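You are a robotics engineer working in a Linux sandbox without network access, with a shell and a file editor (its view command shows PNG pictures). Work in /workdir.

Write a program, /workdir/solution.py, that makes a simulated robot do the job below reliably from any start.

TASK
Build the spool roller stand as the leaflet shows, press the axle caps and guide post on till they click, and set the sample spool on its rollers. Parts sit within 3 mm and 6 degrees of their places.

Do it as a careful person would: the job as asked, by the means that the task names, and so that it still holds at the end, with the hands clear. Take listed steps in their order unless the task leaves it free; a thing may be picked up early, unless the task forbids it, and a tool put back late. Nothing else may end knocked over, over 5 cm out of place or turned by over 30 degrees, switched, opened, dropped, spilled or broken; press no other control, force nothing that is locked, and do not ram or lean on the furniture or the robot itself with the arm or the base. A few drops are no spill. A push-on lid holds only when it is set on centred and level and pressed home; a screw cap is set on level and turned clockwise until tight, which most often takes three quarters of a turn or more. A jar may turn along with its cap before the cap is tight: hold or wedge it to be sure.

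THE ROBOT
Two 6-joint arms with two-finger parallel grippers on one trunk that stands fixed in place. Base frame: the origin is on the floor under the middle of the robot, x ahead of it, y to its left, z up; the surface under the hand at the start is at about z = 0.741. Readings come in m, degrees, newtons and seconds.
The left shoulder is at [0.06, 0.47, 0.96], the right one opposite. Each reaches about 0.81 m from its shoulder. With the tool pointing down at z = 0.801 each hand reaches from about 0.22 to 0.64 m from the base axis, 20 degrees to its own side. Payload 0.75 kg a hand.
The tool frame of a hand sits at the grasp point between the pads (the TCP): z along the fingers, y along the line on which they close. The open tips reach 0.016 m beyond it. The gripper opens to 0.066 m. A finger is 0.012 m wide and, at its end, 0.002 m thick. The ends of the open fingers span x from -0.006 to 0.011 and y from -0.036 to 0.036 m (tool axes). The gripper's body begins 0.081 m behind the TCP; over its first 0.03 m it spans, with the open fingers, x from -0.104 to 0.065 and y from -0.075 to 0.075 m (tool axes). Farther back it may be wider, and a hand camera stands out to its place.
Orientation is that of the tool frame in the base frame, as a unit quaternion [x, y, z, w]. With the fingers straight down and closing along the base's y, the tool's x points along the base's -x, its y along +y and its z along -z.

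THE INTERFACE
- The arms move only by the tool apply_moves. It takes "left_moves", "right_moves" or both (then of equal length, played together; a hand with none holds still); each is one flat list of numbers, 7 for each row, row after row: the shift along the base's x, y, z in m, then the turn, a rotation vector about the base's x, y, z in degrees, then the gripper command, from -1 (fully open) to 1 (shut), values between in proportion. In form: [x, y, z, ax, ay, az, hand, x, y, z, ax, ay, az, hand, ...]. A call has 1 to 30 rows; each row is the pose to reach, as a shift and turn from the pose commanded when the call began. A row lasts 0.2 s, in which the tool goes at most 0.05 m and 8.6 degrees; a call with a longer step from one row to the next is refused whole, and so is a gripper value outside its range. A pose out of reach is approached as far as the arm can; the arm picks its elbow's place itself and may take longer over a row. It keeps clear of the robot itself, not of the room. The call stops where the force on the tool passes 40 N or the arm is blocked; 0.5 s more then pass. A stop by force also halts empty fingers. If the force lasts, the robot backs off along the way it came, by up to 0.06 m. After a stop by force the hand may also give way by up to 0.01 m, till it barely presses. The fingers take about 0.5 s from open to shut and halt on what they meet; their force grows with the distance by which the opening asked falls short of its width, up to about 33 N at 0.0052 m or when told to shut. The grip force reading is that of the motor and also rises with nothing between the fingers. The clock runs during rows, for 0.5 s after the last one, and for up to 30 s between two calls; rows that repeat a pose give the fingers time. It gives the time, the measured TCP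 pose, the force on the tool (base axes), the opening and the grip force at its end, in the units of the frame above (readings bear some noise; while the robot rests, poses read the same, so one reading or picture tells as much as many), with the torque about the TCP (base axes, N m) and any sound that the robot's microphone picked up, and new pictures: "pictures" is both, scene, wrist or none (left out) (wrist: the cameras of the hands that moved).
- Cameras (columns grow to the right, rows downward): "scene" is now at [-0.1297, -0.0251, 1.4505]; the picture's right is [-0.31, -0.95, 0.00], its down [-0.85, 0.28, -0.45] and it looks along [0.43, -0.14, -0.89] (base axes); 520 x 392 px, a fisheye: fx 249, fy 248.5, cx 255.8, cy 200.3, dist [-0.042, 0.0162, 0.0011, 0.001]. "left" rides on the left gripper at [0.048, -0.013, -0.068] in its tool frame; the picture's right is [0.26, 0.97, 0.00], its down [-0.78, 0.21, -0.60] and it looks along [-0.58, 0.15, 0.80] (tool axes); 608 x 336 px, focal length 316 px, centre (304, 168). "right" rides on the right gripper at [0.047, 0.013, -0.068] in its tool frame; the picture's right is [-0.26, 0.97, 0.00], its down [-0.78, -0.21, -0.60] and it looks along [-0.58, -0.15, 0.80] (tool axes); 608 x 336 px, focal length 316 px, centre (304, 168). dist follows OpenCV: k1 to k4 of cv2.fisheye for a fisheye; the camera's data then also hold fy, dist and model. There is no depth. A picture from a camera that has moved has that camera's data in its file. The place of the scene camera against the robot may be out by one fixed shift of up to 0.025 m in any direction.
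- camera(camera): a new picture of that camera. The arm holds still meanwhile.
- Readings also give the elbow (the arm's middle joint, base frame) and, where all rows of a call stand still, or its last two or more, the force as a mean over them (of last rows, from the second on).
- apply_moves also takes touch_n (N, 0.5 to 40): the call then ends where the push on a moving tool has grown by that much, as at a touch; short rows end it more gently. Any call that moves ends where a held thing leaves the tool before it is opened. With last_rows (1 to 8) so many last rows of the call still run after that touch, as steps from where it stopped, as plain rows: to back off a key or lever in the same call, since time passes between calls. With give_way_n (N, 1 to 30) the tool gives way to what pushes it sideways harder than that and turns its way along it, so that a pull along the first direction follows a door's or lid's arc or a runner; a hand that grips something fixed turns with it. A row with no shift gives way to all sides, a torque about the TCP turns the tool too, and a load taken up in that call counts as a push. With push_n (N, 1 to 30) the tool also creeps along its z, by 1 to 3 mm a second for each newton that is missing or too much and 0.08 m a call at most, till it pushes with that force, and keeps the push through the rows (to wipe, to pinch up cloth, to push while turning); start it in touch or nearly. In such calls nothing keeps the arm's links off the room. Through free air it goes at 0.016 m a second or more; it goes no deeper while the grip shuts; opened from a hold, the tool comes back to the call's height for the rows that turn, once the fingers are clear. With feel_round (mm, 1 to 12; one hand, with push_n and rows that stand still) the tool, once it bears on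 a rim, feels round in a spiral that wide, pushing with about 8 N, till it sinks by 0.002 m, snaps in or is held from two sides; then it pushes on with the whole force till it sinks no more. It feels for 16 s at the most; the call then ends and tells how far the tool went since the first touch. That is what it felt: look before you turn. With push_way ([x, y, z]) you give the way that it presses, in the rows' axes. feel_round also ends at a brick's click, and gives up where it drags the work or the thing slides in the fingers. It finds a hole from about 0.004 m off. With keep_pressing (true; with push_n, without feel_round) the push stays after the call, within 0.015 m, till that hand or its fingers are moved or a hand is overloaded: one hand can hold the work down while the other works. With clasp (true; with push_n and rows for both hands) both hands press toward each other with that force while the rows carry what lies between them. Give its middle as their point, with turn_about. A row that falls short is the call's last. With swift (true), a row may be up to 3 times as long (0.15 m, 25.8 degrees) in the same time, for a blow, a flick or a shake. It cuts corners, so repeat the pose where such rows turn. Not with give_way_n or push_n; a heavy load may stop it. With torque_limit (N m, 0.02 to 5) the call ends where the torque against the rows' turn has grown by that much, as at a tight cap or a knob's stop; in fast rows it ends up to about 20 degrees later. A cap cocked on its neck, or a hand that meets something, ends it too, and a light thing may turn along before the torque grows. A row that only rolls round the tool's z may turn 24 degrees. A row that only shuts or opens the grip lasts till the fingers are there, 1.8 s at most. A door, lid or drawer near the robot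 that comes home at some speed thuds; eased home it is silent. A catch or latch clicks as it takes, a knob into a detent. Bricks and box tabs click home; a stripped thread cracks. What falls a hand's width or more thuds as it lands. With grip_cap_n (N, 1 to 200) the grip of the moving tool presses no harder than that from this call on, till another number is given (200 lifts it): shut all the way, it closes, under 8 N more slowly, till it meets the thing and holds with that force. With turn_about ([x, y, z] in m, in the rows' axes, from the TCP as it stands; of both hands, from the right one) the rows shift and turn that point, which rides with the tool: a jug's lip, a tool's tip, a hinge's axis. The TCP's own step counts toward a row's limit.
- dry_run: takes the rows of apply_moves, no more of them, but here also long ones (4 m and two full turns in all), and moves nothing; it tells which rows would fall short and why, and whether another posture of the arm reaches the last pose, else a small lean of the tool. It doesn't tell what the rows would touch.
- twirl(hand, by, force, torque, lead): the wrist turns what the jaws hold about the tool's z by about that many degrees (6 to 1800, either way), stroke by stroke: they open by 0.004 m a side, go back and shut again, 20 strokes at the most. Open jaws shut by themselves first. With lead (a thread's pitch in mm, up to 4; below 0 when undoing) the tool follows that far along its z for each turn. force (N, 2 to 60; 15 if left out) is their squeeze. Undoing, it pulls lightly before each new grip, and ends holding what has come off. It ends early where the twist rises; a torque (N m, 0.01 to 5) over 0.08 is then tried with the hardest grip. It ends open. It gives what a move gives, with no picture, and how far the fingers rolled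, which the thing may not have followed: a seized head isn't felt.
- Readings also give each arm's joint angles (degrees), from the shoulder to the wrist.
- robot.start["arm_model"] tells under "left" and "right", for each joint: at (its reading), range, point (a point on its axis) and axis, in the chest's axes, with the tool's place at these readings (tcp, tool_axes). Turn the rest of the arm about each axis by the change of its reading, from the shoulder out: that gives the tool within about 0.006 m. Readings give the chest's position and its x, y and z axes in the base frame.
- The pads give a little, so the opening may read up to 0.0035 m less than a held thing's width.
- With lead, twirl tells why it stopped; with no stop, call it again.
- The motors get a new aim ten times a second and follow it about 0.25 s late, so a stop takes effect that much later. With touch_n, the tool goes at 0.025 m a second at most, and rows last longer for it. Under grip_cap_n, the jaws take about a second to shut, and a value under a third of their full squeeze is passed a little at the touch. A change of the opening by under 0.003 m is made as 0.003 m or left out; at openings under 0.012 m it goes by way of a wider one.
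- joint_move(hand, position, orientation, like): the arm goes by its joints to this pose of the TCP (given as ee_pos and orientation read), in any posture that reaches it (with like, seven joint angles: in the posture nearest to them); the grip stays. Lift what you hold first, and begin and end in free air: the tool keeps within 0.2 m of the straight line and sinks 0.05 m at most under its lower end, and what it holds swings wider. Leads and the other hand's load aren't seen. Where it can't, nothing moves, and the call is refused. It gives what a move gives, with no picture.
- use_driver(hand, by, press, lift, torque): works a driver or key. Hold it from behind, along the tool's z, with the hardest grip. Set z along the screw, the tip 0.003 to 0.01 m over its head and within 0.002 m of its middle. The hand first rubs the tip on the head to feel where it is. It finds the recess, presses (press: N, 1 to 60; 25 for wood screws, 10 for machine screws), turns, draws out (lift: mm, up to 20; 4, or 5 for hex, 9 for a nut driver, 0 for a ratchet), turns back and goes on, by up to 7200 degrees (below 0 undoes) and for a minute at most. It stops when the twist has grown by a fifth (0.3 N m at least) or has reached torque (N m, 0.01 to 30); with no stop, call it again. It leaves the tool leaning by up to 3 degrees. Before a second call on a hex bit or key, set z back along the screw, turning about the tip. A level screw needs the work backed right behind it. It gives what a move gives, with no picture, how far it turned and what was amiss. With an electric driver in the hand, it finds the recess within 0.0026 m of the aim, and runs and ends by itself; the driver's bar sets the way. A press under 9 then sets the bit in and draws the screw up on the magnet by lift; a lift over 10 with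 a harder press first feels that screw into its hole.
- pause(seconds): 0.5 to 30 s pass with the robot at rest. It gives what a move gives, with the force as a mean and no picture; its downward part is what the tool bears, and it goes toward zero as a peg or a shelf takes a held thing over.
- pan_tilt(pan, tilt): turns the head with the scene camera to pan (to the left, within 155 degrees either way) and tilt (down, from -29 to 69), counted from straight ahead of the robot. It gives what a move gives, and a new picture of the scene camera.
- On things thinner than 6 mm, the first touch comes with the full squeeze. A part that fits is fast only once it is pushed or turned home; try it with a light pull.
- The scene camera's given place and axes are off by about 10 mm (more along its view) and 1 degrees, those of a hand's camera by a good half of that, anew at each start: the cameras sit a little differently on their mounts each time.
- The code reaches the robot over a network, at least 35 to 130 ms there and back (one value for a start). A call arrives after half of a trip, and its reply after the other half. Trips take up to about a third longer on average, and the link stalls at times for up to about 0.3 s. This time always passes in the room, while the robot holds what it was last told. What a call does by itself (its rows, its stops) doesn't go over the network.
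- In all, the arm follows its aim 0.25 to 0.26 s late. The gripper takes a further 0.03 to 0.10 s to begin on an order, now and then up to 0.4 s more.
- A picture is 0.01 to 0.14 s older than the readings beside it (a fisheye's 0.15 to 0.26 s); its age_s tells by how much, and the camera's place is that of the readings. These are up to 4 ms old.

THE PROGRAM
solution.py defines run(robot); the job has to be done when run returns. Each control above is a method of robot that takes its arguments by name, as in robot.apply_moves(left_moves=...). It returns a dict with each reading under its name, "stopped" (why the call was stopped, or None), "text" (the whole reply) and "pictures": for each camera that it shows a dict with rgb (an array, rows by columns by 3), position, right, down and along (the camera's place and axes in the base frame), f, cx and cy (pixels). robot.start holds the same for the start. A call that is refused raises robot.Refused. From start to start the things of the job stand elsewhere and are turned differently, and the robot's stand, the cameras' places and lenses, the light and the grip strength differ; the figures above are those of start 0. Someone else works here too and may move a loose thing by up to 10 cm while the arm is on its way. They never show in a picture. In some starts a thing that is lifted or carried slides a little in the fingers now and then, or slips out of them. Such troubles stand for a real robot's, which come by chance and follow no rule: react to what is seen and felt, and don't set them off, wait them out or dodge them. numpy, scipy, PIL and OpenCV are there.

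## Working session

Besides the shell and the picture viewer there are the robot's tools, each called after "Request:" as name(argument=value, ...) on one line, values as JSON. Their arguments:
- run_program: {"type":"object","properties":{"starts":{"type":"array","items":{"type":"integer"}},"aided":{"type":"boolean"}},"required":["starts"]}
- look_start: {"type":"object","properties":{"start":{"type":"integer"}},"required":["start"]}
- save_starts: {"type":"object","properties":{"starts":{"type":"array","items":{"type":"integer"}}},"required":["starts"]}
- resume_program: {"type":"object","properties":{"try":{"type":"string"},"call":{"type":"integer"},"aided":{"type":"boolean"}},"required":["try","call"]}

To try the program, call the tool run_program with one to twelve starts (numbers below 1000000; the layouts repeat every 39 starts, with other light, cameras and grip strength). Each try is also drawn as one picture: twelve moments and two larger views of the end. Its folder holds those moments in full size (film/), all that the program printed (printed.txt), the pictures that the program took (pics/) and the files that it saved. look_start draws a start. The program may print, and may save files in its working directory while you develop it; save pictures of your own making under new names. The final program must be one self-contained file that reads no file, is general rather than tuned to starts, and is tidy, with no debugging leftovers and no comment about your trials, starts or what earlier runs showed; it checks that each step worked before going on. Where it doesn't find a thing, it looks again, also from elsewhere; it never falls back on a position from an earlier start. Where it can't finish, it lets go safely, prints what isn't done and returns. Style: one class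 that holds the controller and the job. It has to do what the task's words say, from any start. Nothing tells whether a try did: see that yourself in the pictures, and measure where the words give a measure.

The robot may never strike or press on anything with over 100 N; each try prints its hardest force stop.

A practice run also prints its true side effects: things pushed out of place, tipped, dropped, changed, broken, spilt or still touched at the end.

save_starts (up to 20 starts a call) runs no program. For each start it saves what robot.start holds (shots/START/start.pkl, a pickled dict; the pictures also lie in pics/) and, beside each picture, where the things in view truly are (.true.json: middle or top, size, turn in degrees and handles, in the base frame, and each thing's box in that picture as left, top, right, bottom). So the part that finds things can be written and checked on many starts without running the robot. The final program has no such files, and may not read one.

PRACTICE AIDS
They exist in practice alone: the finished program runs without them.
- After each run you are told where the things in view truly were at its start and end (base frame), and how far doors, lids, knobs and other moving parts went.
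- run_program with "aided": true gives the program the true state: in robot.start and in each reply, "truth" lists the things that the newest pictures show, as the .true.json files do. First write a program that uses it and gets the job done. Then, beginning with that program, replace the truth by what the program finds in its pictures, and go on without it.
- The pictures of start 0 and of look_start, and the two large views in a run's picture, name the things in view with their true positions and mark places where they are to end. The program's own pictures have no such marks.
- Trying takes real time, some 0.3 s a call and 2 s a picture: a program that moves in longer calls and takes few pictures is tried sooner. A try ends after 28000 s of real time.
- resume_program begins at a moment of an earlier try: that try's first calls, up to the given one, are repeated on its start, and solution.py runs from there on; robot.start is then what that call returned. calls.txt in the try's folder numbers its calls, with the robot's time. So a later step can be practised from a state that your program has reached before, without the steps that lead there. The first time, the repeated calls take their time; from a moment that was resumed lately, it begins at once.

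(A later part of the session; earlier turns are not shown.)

```bash
cd /workdir && cat src/60_plan.py tools/hook.py tools/ed.py
```

```text
# ---------------------------------------------------------------- planning

BACK_OFF = pose(-Z * 45 * MM)
LIFT = Z * 32 * MM
RUN_UP = 8 * MM
HOLD_DOWN, TABLE_GRIP = 24, 11


def hand_bodies(tool, opening):
    return [(shape, tool) for shape in hand_shapes(opening)]


def is_clear(side, tool, opening, obstacles, table, margin=0.5 * MM, loads=()):
    """Whether hand, forearm and loads keep a margin from the table and from (shape, pose) obstacles."""
    bodies = hand_bodies(tool, opening) + [(shape, tool @ T) for shape, T in loads]
    if min(apply(T, shape.corners)[:, 2].min() for shape, T in bodies) < table + margin:
        return False
    forearm = np.linspace(*chain(side, inverse(side, tool))[2:4, :3, 3], 12)
    return not any(any(collide(shape, T, other, U, margin) for shape, T in bodies)
                   or touches(other, apply(inv(U), forearm), 45 * MM) for other, U in obstacles)


def make_station(kind, poses, way_out, table, obstacles, seat=()):
    """A place where a thing is gripped or let go in any of these poses, with the strain of each hand and grip.

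    The bodies of the seat may touch the thing, but not the hand.
    """
    tools = poses @ np.array([grip.tool for grip in kind.grips])[:, None]
    upright = tools[..., 2, 2] < -0.5
    way = np.array([tools[upright], tools[upright] @ BACK_OFF, pose(way_out) @ tools[upright]])
    costs = np.full((2,) + upright.shape, np.inf)
    costs[:, upright] = [strain(side, way).max(0) for side in HANDS]
    return Record(kind=kind, poses=poses, way_out=way_out, table=table, obstacles=obstacles, seat=list(seat),
                  costs=costs, checked=np.zeros(costs.shape, bool))


def serves(side, grip, T, station):
    """Whether the hand gets to and from a thing at pose T, both empty and with the thing."""
    tool, shape, bodies = T @ grip.tool, station.kind.shape, station.seat + station.obstacles
    carried = [pose(station.way_out * share) @ tool for share in (1, 0.5)]
    loads = [(shape, inv(grip.tool))] if station.way_out.any() else []
    return (is_clear(side, carried[0], grip.opening, station.obstacles, station.table, 4 * MM, loads)
            and all(is_clear(side, U, grip.opening, bodies + [(shape, T)], station.table) for U in (tool, tool @ BACK_OFF))
            and all(is_clear(side, U, round(grip.width / MM), bodies, 0, 2 * MM) for U in (tool, *carried)))


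def grip_costs(*stations):
    """For each hand and grip, the least cost of serving all stations that is not ruled out yet."""
    return sum(station.costs.min(2) for station in stations) + [grip.cost for grip in stations[0].kind.grips]


def choose_grip(*stations, limit=np.inf):
    """The best hand and grip that serve all stations, with the thing's pose at each; or None."""
    while True:
        costs = grip_costs(*stations)
        hand, number = np.unravel_index(costs.argmin(), costs.shape)
        plan = Record(cost=costs.min(), side=HANDS[hand], grip=stations[0].kind.grips[number], poses=[])
        if not plan.cost < limit:
            return None
        for station in stations:
            choice = hand, number, station.costs[hand, number].argmin()
            plan.poses.append(station.poses[choice[2]])
            if not (station.checked[choice] or serves(plan.side, plan.grip, plan.poses[-1], station)):
                station.costs[choice] = np.inf
                break
            station.checked[choice] = True
        else:
            return plan


def choose_touch(side, grips, base, obstacles, table, other_hand=()):
    """The easiest of these grips on the stand that a hand has room for, or None."""
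    plans = [Record(side=side, grip=grip, way=base @ grip.tool @ np.array([np.eye(4), BACK_OFF])) for grip in grips]
    for plan in plans:
        plan.cost = strain(side, plan.way).max() - 2 * (1 + plan.way[0, 2, 2]) + plan.grip.cost
    return next((plan for plan in sorted(plans, key=lambda plan: plan.cost) if plan.cost < np.inf
                 and all(is_clear(side, T, plan.grip.opening, other_hand, 0, 6 * MM)
                         and is_clear(side, T, plan.grip.opening, obstacles, table) for T in plan.way)), None)


def thrust(step, base, pusher):
    """The most newtons with which one hand can push a step's part while the other holds the base down."""
    line = apply(base, step.seat[:3, 3]), base[:3, :3] @ step.way
    return min(strength(pusher, *line), strength(HANDS[pusher == 'left'], *line) + TABLE_GRIP)


def slideway(start, goal, obstacles):
    """Poses along which the base slides past all obstacles, turning all along, early or late; or None."""
    step = gap(start, goal)
    count = 2 + int(max(norm(step[:3]) / (20 * MM), norm(step[3:]) / (12 * DEG)))
    even, early, late = np.linspace(0, 1, count), *np.clip(np.linspace((0, -1), (2, 1), 2 * count), 0, 1).T
    for shares in (even, even), (early, late), (late, early):
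        way = [moved(start, step * np.repeat(share, 3)) for share in zip(*shares)][1:]
        if not any(collide(BASE.shape, T, shape, U, 2 * MM) for T in way for shape, U in obstacles):
            return way
    return None


def free_spots(kind, outline, obstacles, table, pitch, rests):
    """The poses in which a thing stands apart from all obstacles, with its middle inside an outline."""
    def cells(points):
        return np.clip(points[..., :2] / (2 * MM) + 600, 0, 1199).astype(np.int32)

    inside, taken = np.zeros((2, 1200, 1200), np.uint8)
    cv2.fillConvexPoly(inside, cv2.convexHull(cells(outline)), 1)
    for shape, T in obstacles:
        cv2.fillConvexPoly(taken, cv2.convexHull(cells(apply(T, shape.corners))), 1)
    firm, free = ~grown(1 - inside, 6).T, ~grown(taken, 5).T
    middles = np.array([(x, y, table) for x, y in product(np.arange(-1, 1, pitch), repeat=2)])
    poses = np.array([pose(middle) @ rests for middle in middles[firm[tuple(cells(middles).T)]]]).reshape(-1, 4, 4)
    rim = np.array(list(product(*np.linspace(kind.shape.low, kind.shape.high, 7).T)))
    return np.array([T for T in poses if free[tuple(cells(apply(T, rim)).T)].all()])




# ======== DEV HOOK
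import pickle, time, traceback, sys
np.set_printoptions(precision=2, suppress=True, linewidth=200)
U6 = np.repeat([MM, DEG], 3)
TN = {'roller stand base': BASE, 'bearing rack': BEARING_RACK, 'axle rack': AXLE_RACK, 'filament guide post': POST, 'black axle cap': CAP,
      'blue bearing': BEARING, 'flanged roller': ROLLER, 'steel axle': AXLE, 'small sample spool': SPOOL}
EV = []; CALLS = []; FITS = []; DRV = []; LAST = Record(truth=None, t=0)
def ev(*a): EV.append(f'{len(CALLS):4d} {LAST.t:6.1f} ' + ' '.join(str(x) for x in a))
class Tap:
    def __init__(s, r): s.r = r; s.start = LAST.start; s.Refused = r.Refused
    def __getattr__(s, n):
        def f(**k):
            if len(CALLS) > 3300: raise TimeoutError
            try: r = getattr(s.r, n)(**k)
            except s.Refused as e: CALLS.append((n, None, str(e))); ev('REFUSED', e); raise
            CALLS.append((n, None, r)); LAST.t = r.get('time', LAST.t)
            if n == 'camera': tr = r.get('truth'); LAST.truth = tr['things'] if isinstance(tr, dict) else tr
            for l in r['text'].split('\n'):
                if not l.startswith('stops so far') and any(w in l.lower() for w in ('sound', 'click', 'thud', 'reach', 'stop', 'heard', 'clear')): ev('TEXT', l[:200])
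            return r
        return f
def terr(kind, T):
    c = [t for t in LAST.truth or [] if TN.get(t['name']) is kind]
    if not c: return ''
    t = min(c, key=lambda t: norm(np.array(t['centre']) - T[:3, 3])); p = np.array(t['centre'])
    if kind in (BASE, BEARING_RACK, AXLE_RACK): p[2] = t['foot_top_z'][0]
    return f"err{((T[:3,3]-p)*1000).round(1)} yaw {np.arctan2(T[1,0],T[0,0])/DEG:.0f}/{t['yaw']} tilt {t['tilt']}"
STATES = {}
KINDS = {k.name: k for k in TN.values()}
def snap(b):
    import io
    class P(pickle.Pickler):
        def persistent_id(s, o): return 'L' if o is LEAFLET else o.name if isinstance(o, Record) and hasattr(o, 'grips') else None
    f = io.BytesIO(); P(f).dump({k: v for k, v in vars(b).items() if k not in ('robot', 'reply', 'heard')}); return f.getvalue()
def unsnap(b, data):
    import io
    class P(pickle.Unpickler):
        def persistent_load(s, n): return LEAFLET if n == 'L' else KINDS[n]
    fresh = b.arms; vars(b).update(P(io.BytesIO(data)).load())
    for t in b.things: t.presses = 0
    b.outline = hull(b.outline); b.fence[0] = TRUNK, np.eye(4)
    for h in HANDS: b.arms[h].push = np.zeros(6); vars(b.arms[h]).update({k: v for k, v in vars(fresh[h]).items() if k not in vars(b.arms[h])})
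def instrument():
    m0, d0, l0 = Builder.match, Builder.drive, Builder.look
    def look(s, arm):
        v = l0(s, arm); v.call = len(CALLS) - 1; v.side = arm.side; v.tool = arm.pose; v.width = arm.width; return v
    def match(s, thing, views, guess, *a, **k):
        f = m0(s, thing, views, guess, *a, **k); who = sys._getframe(1).f_code.co_name
        if len(a) > 2: return f
        FITS.append(dict(n=thing.number, views=[(v.call, v.side, v.camera, v.tool, v.width) for v in views], guess=guess, pose=f.pose, a=a, k=k, table=s.table, hands={h: (x.pose, x.width) for h, x in s.arms.items()},
                         things=[(t.kind.name, t.pose, t.on.number if t.on else None, t.lost) for t in s.things]))
        ev('fit' if who != 'sightings' else 'sfit', len(FITS) - 1, who, thing.kind.name, f'{f.support:.2f}/{f.shown:.0f}', 'd', (gap(guess, f.pose) / U6).round(1), terr(thing.kind, f.pose)); return f
    def drive(s, a, q, free=True):
        q0 = a.q; d0(s, a, q, free); h = a.side
        DRV.append((len(CALLS), h, free, q0, q, a.q, np.c_[a.bias, a.drag], a.push.copy(), a.aim + a.offset, sys._getframe(2).f_code.co_name, s.reply[h + '_contact_force'], a.width))
    r0 = Builder.recheck
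    def recheck(s, thing, views, *a):
        g, n, k = thing.pose, len(EV), len(FITS); f = r0(s, thing, views, *a); del EV[n:], FITS[k + 1:]
        if f: FITS[k]['pose'] = f.pose
        ev('fit', k, sys._getframe(1).f_code.co_name[:4], thing.kind.name, *([f'{f.support:.2f}/{f.shown:.0f}', 'd', (gap(g, f.pose) / U6).round(1), terr(thing.kind, f.pose)] if f else ['NONE'])); return f
    Builder.recheck = recheck
    Builder.match, Builder.drive, Builder.look = match, drive, look
    def wrap(n):
        f0 = getattr(Builder, n)
        def f(s, *a, **k):
            if n == 'press_home': STATES.setdefault(f'p{a[0]}', (len(CALLS), snap(s)))
            if n == 'mount': STATES.setdefault(a[0], (len(CALLS), snap(s)))
            ev('>', n, *[x.kind.name if hasattr(x, 'kind') else x.side if hasattr(x, 'side') else x for x in a if isinstance(x, (Record, int, float)) and not hasattr(x, 'tool')]); r = f0(s, *a, **k)
            if n == 'close_on': ev('width', round(a[0].width*1000,1), 'grasp err', (twist(inv(a[1].pose @ a[2].tool) @ a[0].pose) / U6).round(1))
            if n == 'calibrate_arms': ev('cal', s.table, *[x.offset / DEG for x in s.arms.values()], terr(BASE, s.base.pose))
            return r
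        setattr(Builder, n, f)
    for n in WRAP:
        if hasattr(Builder, n): wrap(n)
WRAP = 'find refind calibrate_arms seize close_on release mount free_hands move_to_spot press_home tamp line_up verify slide_base stage_base'.split()
def dump():
    open('ev.txt', 'w').write('\n'.join(EV) + '\n')
    pickle.dump(dict(calls=CALLS, fits=FITS, drv=DRV, states=STATES, start=LAST.start), open('log.pkl', 'wb'))
_print = print
def print(*a):
    ev('PRINT', *a)
    if not str(a[0]).startswith(('short', 'seat', 'dbg')): _print(*a) if len(sys.argv) > 99 or str(a[0]).startswith(("EXC", "trouble", "Not")) or a[1:2] == ("calls",) else 0
_run = run
def run(robot):
    instrument(); LAST.start = robot.start; t0 = time.time()
    import threading, ctypes; me = threading.get_ident()
    def dog():
        n, t = 0, time.time()
        while time.time() - t < 900 and time.time() - t0 < 11000:
            time.sleep(5)
            if len(CALLS) != n: n, t = len(CALLS), time.time()
        ctypes.pythonapi.PyThreadState_SetAsyncExc(ctypes.c_ulong(me), ctypes.py_object(TimeoutError))
    threading.Thread(target=dog, daemon=True).start()
    if 'RESUME' in globals():
        Builder.prepare = lambda b: unsnap(b, RESUME)
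        LAST.start = dict(robot.pause(seconds=0.5), pictures={h: robot.camera(camera=h)['pictures'][h] for h in HANDS})
    try: _run(Tap(robot))
    except Exception as e: print('EXC', repr(e), [f'{x.name}:{x.lineno}' for x in traceback.extract_tb(e.__traceback__) if x.name != 'f'][2:])
    finally: print(len(CALLS), 'calls', sum(c[0] == 'camera' for c in CALLS), 'pics', LAST.t, 's; real', round(time.time() - t0)); dump()
import glob,re
def _find(a):
    F=[f for f in sorted(glob.glob('/workdir/src/*.py')) if a in open(f).read()]
    assert len(F)==1 and open(F[0]).read().count(a)==1,(F,a[:70]); return F[0],open(F[0]).read()
def sub(a,b):
    f,s=_find(a); open(f,'w').write(s.replace(a,b))
def fn(name,b):
    """replace a whole function or method (b may be empty or hold several)"""
    f,s=_find(f'def {name}('); m=re.search(rf'^( *)def {name}\(.*\n(?:(?:\1 .*)?\n)*',s,re.M); old=m.group(0); tail=old[len(old.rstrip('\n')):]
    open(f,'w').write(s.replace(old,b.strip('\n')+tail if b else ''))
def fsub(f,a,b):
    s=open(f).read(); assert a in s,a[:70]; open(f,'w').write(s.replace(a,b))
```

```bash
cd /workdir && cp -r src /tmp/src_c15 && python3 - <<'E'
exec(open('tools/ed.py').read())
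sub("""            self.release(arm)
            raise RuntimeError(f'the fingers missed the {thing.kind.name}')""",
"""            self.release(arm)
            thing.lost = thing is not self.base
            raise RuntimeError(f'the fingers missed the {thing.kind.name}')""")
sub("""        if not self.recheck(self.base, [self.look(arm)]):
            raise RuntimeError('the base does not show where it should be')

    def brace""", """        if not self.recheck(self.base, [self.look(arm)]) and not self.other(arm).engaged:
            raise RuntimeError('the base does not show where it should be')

    def brace""")
sub("""                if arm.width > arm.grip.width - 4 * MM:
                    self.set_down(arm, *arm.source)""", """                if arm.width > arm.grip.width - 4 * MM:
                    with suppress(RuntimeError):
                        self.park(self.other(arm))
                    self.set_down(arm, *arm.source)""")
E
./build.sh && grep -c . solution.py && grep -n "exp" solution.py | head
```

```text
1864
673:    best = np.arange(len(peaks)), np.argmax(peaks * np.exp(-0.5 * (offsets / reach) ** 2), axis=1)
769:    """Poses on the table that would explain the patches of a thing's colour in a view, the best first."""
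```

```bash
cd /workdir && cat src/40_parts.py
```

```text
# ---------------------------------------------------------------- the hand and the kit

FINGERTIPS = np.array([3.7, 0, 16]) * MM


def finger_solids(opening):
    tip = prism(2, -36, 16, rectangle(-19.97, 19.07, 5.14, 24.61), rectangle(-1.26, 8.73, 0, 1.56))
    root = prism(1, 5.1, 27, [(19, -36), (30, -51), (33, -60), (30, -70), (-31, -70), (-20, -36)])
    return [[(solid + Y * opening / 2) * [1, side, 1] for side in (1, -1)] for solid in (tip, root)]


@cache
def finger_shape(opening):
    """The fingers as the hand's camera sees them, at an opening in millimetres."""
    tips, roots = finger_solids(opening)
    return make_shape(1.5, grey=tips, unseen=roots)


@cache
def hand_shapes(opening):
    """The fingers and, with room to spare, the camera, rail, bracket and wrist."""
    body = [box(30, 67, -27, 27, -110, -63), box(-35, 35, -81, 81, -135, -66), box(-108, 0, -30, 30, -130, -77),
            prism(2, -240, -110, polygon(48, 8))]
    return [make_shape(3, black=sum(finger_solids(opening), [])), make_shape(8, black=body)]


def vee(thickness, length, height, mouth, bottom):
    """A V block across x; the first, second and fourth measures are halves."""
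    return [prism(0, -thickness, thickness, [(0, 3), (s * length, 3), (s * length, height), (s * mouth, height),
                                             (0, bottom)]) for s in (1, -1)]


def pocket():
    """A V block between two notched and chamfered walls."""
    wall = np.array([(3.92, 3), (6.83, 3), (6.83, 25), (5.25, 25), (3.92, 21.16)])
    return (vee(3.92, 16.16, 21.66, 13.25, 8) + [box(s * 3.92, s * 6.83, -5.57, 5.57, 3, 17.67) for s in (1, -1)]
            + [prism(1, e * 5.57, e * 16.16, wall * [s, 1]) for e, s in product((1, -1), repeat=2)])


def socket():
    wall = np.array([(6.25, 3), (9.43, 3), (9.43, 17.69), (7.33, 17.69), (6.25, 16.19)])
    return [prism(axis, -9.43, 9.43, wall * [s, 1]) - Y * 67.05 for axis, s in product((0, 1), (1, -1))]


def pairs(solids, x, ys, z=0):
    """Copies of solids on both sides of the middle, in rows."""
    return [solid + [s * x, y, z] for solid, s, y in product(solids, (1, -1), ys)]


def at(x=0, y=0, z=0, turn=(0, 0, 0)):
    """A pose in millimetres and degrees."""
    return pose(np.array([x, y, z]) * MM, np.radians(turn))


def pinches(point, closing, width, leans, beyond=0, cost=0, spare=9, ways=(1, -1)):
    """Grips from above that close on a point, lean about the closing line and reach beyond the point."""
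    grips = []
    for lean, way in product(leans, ways):
        along = apply(pose(turn=closing * lean * DEG), -Z)
        tool = frame((point + along * beyond) * MM, along, way * closing) @ pose(-FINGERTIPS)
        grips.append(Record(tool=tool, width=width * MM, opening=round(width + spare), cost=cost))
    return grips


def tilts(point, closing, width, beyond=0, spare=9, ways=(1, -1)):
    """Grips that turn a fallen part by a right angle, or move it as it lies.

    The hand can lean farther to its camera's side.
    """
    return pinches(point, closing, width, (90, -90), 1.5, 2, spare, ways) + [
        grip for way in ways for grip in pinches(point, closing, width, (38 * way, -52 * way), beyond, 2, spare, [way])]


def prods(point):
    """The ways to set shut fingers on a point from above."""
    return pinches(point, Y, 0, range(-20, 21, 10), spare=0)


def vice(hook, butt, lean, way, out):
    """The tool pose with one fingertip at a hook and the other so far out from a part's end when that is home."""
    outer = butt + X * np.sign(butt[0]) * out
    closing = unit(outer - hook)
    along = apply(pose(turn=closing * lean * DEG), closing * closing[2] - Z)
    return frame((outer + hook) / 2, along, way * closing) @ pose(-FINGERTIPS)


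def vices(hook, butt, lean, out, cost=0):
    """The grips that squeeze a part, which stands so far out, toward something on the stand."""
    shut, ends = norm(np.subtract(butt, hook)), np.array([hook, butt]) * MM
    return [Record(tool=vice(*ends, lean, way, out * MM), at=partial(vice, *ends, lean, way), shut=shut * MM,
                   opening=min(66, round(shut + out + 7)), cost=cost) for way in (1, -1)]


def head_vices(y):
    """The vices between the V block under a roller and the axle's head."""
    return [grip for side in (1, -1)
            for grip in vices((14, y + 12.6 * side, 9.5), (58, y + 2 * side, 12), -40 * side, 16)]


def flange_vices(y, x, radius):
    """The vices between a roller's far flange and a point beyond it, so far from the axle."""
    return [grip for lean in range(-30, 31, 10) for grip in vices(
        *apply(pose((0, y, 23), X * lean * DEG), [(-26, 0, 12.5), (x, 0, radius)]), -lean, 2, (lean / 25) ** 2)]


def pocket_holds(y):
    """The grips on a far pocket that leave the most room for the other hand."""
    return [grip for lean in (36, 42, 48, 54)
            for grip in pinches((-34, y, 20), Y, 32, [-lean], cost=(54 - lean) / 12, spare=8)]


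def make_kind(name, colour, shape, rests, grips=(), alike=turns(X, 1), freedom=None, weight=0.2, regrip=12, holds=()):
    """A kind of thing: how it looks, rests on a table and is gripped, which turns leave it alike or are free.

    Regrip is the cost of setting it down on its way, and holds lists what a rack bears.
    """
    return Record(name=name, colour=colour, shape=shape, rests=rests, grips=grips, alike=alike,
                  freedom=alike if freedom is None else freedom, weight=weight, regrip=regrip, holds=holds)


ROUND = turns(X, 48)
BEARING = make_kind(
    'bearing', 'blue', make_shape(1, steel=[cylinder(10.9, -3.4, 3.4)],
                                  blue=[cylinder(9.4, s * 3.3, s * 3.5) for s in (1, -1)]),
    rests=[at(z=11), at(z=3.5, turn=Y * 90)], alike=ROUND,
    grips=[grip for beyond, cost in ((-5, 0), (-6, 0.3), (-7, 1))
           for grip in pinches((0, 0, 0), X, 7, [0], beyond, cost, ways=[1])] + tilts((0, 0, -5), Y, 22, -2.5, ways=[1]))
ROLLER = make_kind(
    'roller', 'purple', make_shape(1.5, purple=[cylinder(11.86, -25.15, 25.15), cylinder(14.72, 25.15, 27.77),
                                                cylinder(14.72, -27.77, -25.15)]),
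    rests=[at(z=15), at(z=28, turn=Y * 90)], alike=ROUND,
    grips=pinches((0, 0, 0), Y, 24, range(-50, 51, 10), 5, ways=[1]))
for two_ended in BEARING, ROLLER:
    two_ended.alike = two_ended.freedom = np.vstack([ROUND, ROUND @ at(turn=Z * 180)])
AXLE = make_kind(
    'axle', 'orange', make_shape(1.5, orange=[cylinder(9.7, 42, 56, corners=6)],
                                 chrome=[cylinder(3.7, -52, 42, corners=16)],
                                 unseen=[cylinder(1.6, -55.5, -52, 3.7, 16)]),
    rests=[at(z=6.5, turn=Y * -2.8)], alike=turns(X, 6), freedom=ROUND, weight=0.4,
    grips=[grip for lean in range(-30, 30, 10)
           for grip in pinches((49, 0, 0), X, 14, [lean], -4.7, cost=0.9 - 0.03 * abs(lean), spare=7)]
    + pinches((-45, 0, 0), Y, 8, (-20, -30, -40), 1.5, cost=3))
CAP = make_kind(
    'axle cap', 'black', make_shape(1, black=[cylinder(9.85, -6.16, 6.16, corners=6)]
                                    + [cylinder(9.85, s * 6.16, s * 6.95, 8.9, 6) for s in (1, -1)]),
    rests=[at(z=8.5), at(z=7, turn=Y * 90), at(z=7, turn=Y * -90)], alike=turns(X, 6), freedom=ROUND, regrip=2,
    grips=pinches((-1.5, 0, 0), Y, 19.5, range(-45, 46, 10), 3) + tilts((0, 0, -1.5), Y, 19.5)
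    + pinches((0, 0, 0), X, 14, range(-50, 51, 20), 3, cost=1))
POST = make_kind(
    'guide post', 'orange', make_shape(1, orange=[box(-6, 6, -6, 6, -32.6, 23.4),
                                                  prism(1, -6.01, 6.01, polygon(9.9)) + Z * 23.4]),
    rests=[at(z=33.5), at(z=6, turn=X * 90), at(z=8.3, turn=Y * 86)], alike=turns(Z, 2), regrip=3,
    grips=pinches((0, 0, 8), Y, 12, range(-50, 51, 10), spare=14)
    + tilts((0, 0, -8), X, 12, spare=12) + tilts((0, 0, -8), Y, 12, spare=12))
SPOOL = make_kind(
    'spool', 'green', make_shape(4, black=[cylinder(70, s * 20.2, s * 22.5, corners=48) for s in (1, -1)],
                                 green=[cylinder(57, -20.2, 20.2, corners=48)]),
    rests=[at(z=70)], alike=ROUND, weight=2.5, grips=pinches((0, 0, 0), X, 45, [0], -38, spare=20))
BASE = make_kind(
    'base', 'yellow', make_shape(2, yellow=[box(-42.6, 42.6, -79.6, 79.6, 2.26, 4.68)] + socket() + pairs(
        pocket(), 35.95, (-20, 60)) + pairs(vee(3.06, 13.96, 16.73, 10.92, 5.6), 17.05, (-20, 60))),
    rests=[at()], weight=0.8,
    grips=[grip for point, closing, width, cost in (
        ((0, -67, 11), X, 19, 0.6), ((0, -67, 11), Y, 19, 0.3), ((36, -20, 12), X, 14, 0), ((-36, -20, 12), X, 14, 0),
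        ((36, -20, 13), Y, 32, 0), ((-36, -20, 13), Y, 32, 0), ((36, 60, 12), X, 14, 0.5), ((-36, 60, 12), X, 14, 0.5),
        ((36, 60, 13), Y, 32, 0.3), ((-36, 60, 13), Y, 32, 0.3))
        for grip in pinches(point, closing, width, range(-48, 49, 12), cost=cost, spare=8)])
BEARING_RACK = make_kind(
    'bearing rack', 'purple', make_shape(2.5, grey=[box(-75.3, 75.3, -130.2, 130.2, 1, 3)] + pairs(
        pocket(), 36, (-105, -40), -4) + pairs(vee(3.06, 13.96, 16.73, 10.92, 5.6), 17.05, (30, 100), -1.1)),
    rests=[at()], holds=[(BEARING, at(x, y, 20)) for y in (-105, -40) for x in (36, -36)]
    + [(ROLLER, at(0, y, 22)) for y in (30, 100)])
AXLE_RACK = make_kind(
    'axle rack', 'green', make_shape(2.5, grey=[box(-75.5, 75.5, -125.2, 125.2, 1, 3)]
                                     + pairs(vee(3, 9, 19.1, 6, 12.8), 30, (-108, -55))),
    rests=[at()], holds=[(AXLE, at(3, y, 18)) for y in (-108, -55)] + [(SPOOL, at(0, 53.3, 74))])
TRUNK = make_shape(10, unseen=[box(-100, 202, -600, 600, 790, 858),
                               *(prism(2, 858, 1000, polygon(70, 8) + (60, y)) for y in (470, -470))])
FOOTPRINT = make_shape(10, unseen=[box(-46, 46, -83, 83, -9, 40)])
WORK_ROOM = make_shape(10, unseen=[box(-64, 64, -92, 92, -9, 80), box(-146, -43, -81, 121, 29, 80),
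                                   box(43, 176, -51, 91, 29, 80),
                                   *(box(43, 166, y - 16, y + 16, 13, 80) for y in (-20, 60))])
LEAFLET = make_shape(20, unseen=[prism(0, -450, 450, [(0, 0), (250, 0), (250, 280), (180, 280)])])


def make_step(kind, seat, way, depth, nose=0 * X, short=0, caught=0, presses=(), relies=(), holds=(), ratchets=()):
    """A step of the leaflet: a part's seat on the base, the way out of it and how far out the part is free.

    The part goes in nose first, while the other hand steadies the base by one of the holds, and is let
    go so far short of its seat. Once it is caught, one of the presses drives it home, helped by one of
    the ratchets. It relies on the parts of some earlier steps staying in their seats.
    """
    return Record(kind=kind, seat=seat, way=way, depth=depth * MM, nose=nose * MM, short=short * MM,
                  caught=caught * MM, presses=presses, relies=relies, holds=holds, ratchets=ratchets)


def dipped(step, x, angle):
    """The motion that dips a part's nose by so many degrees, about a point so far behind the middle of its seat."""
    pivot = pose(step.seat[:3, 3]) @ at(x)
    return pivot @ at(turn=-Y * angle) @ inv(pivot)


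def withdrawn(step, out, dip=3):
    """The motion that takes a part so far out of its seat.

    An axle goes in with its nose dipped, or it would drive the near bearing up out of its pocket.
    """
    return dipped(step, 35, dip * min(out / (90 * MM), 1) ** 2 * (step.kind is AXLE)) @ pose(step.way * out)


ROWS = 60, -20
STEPS = [
    *(make_step(BEARING, at(x, y, 24), Z, 13) for y in ROWS for x in (36, -36)),
    *(make_step(ROLLER, at(0, y, 23), Z, 18, presses=prods((0, y, 38))) for y in ROWS),
    *(make_step(AXLE, at(1, y, 23.5), X, 95, -52 * X, 18, 20.7, head_vices(y), [4 + row], pocket_holds(y),
                flange_vices(y, -38.5, 8)) for row, y in enumerate(ROWS)),
    *(make_step(CAP, at(-51.5, y, 24.3), -X, 11, 4 * X, -0.5, 7, flange_vices(y, -58.5, 0), [4 + row])
      for row, y in enumerate(ROWS)),
    make_step(POST, at(0, -67, 39.3), Z, 13, -33 * Z, 1, 9, prods((0, -67, 76))),
    make_step(SPOOL, at(0, 20, 94.6), Z, 10, relies=[4, 5])]
AXLES_DONE = 8
IN_BEARING, IN_ROLLER = 87 * MM, 74 * MM
```

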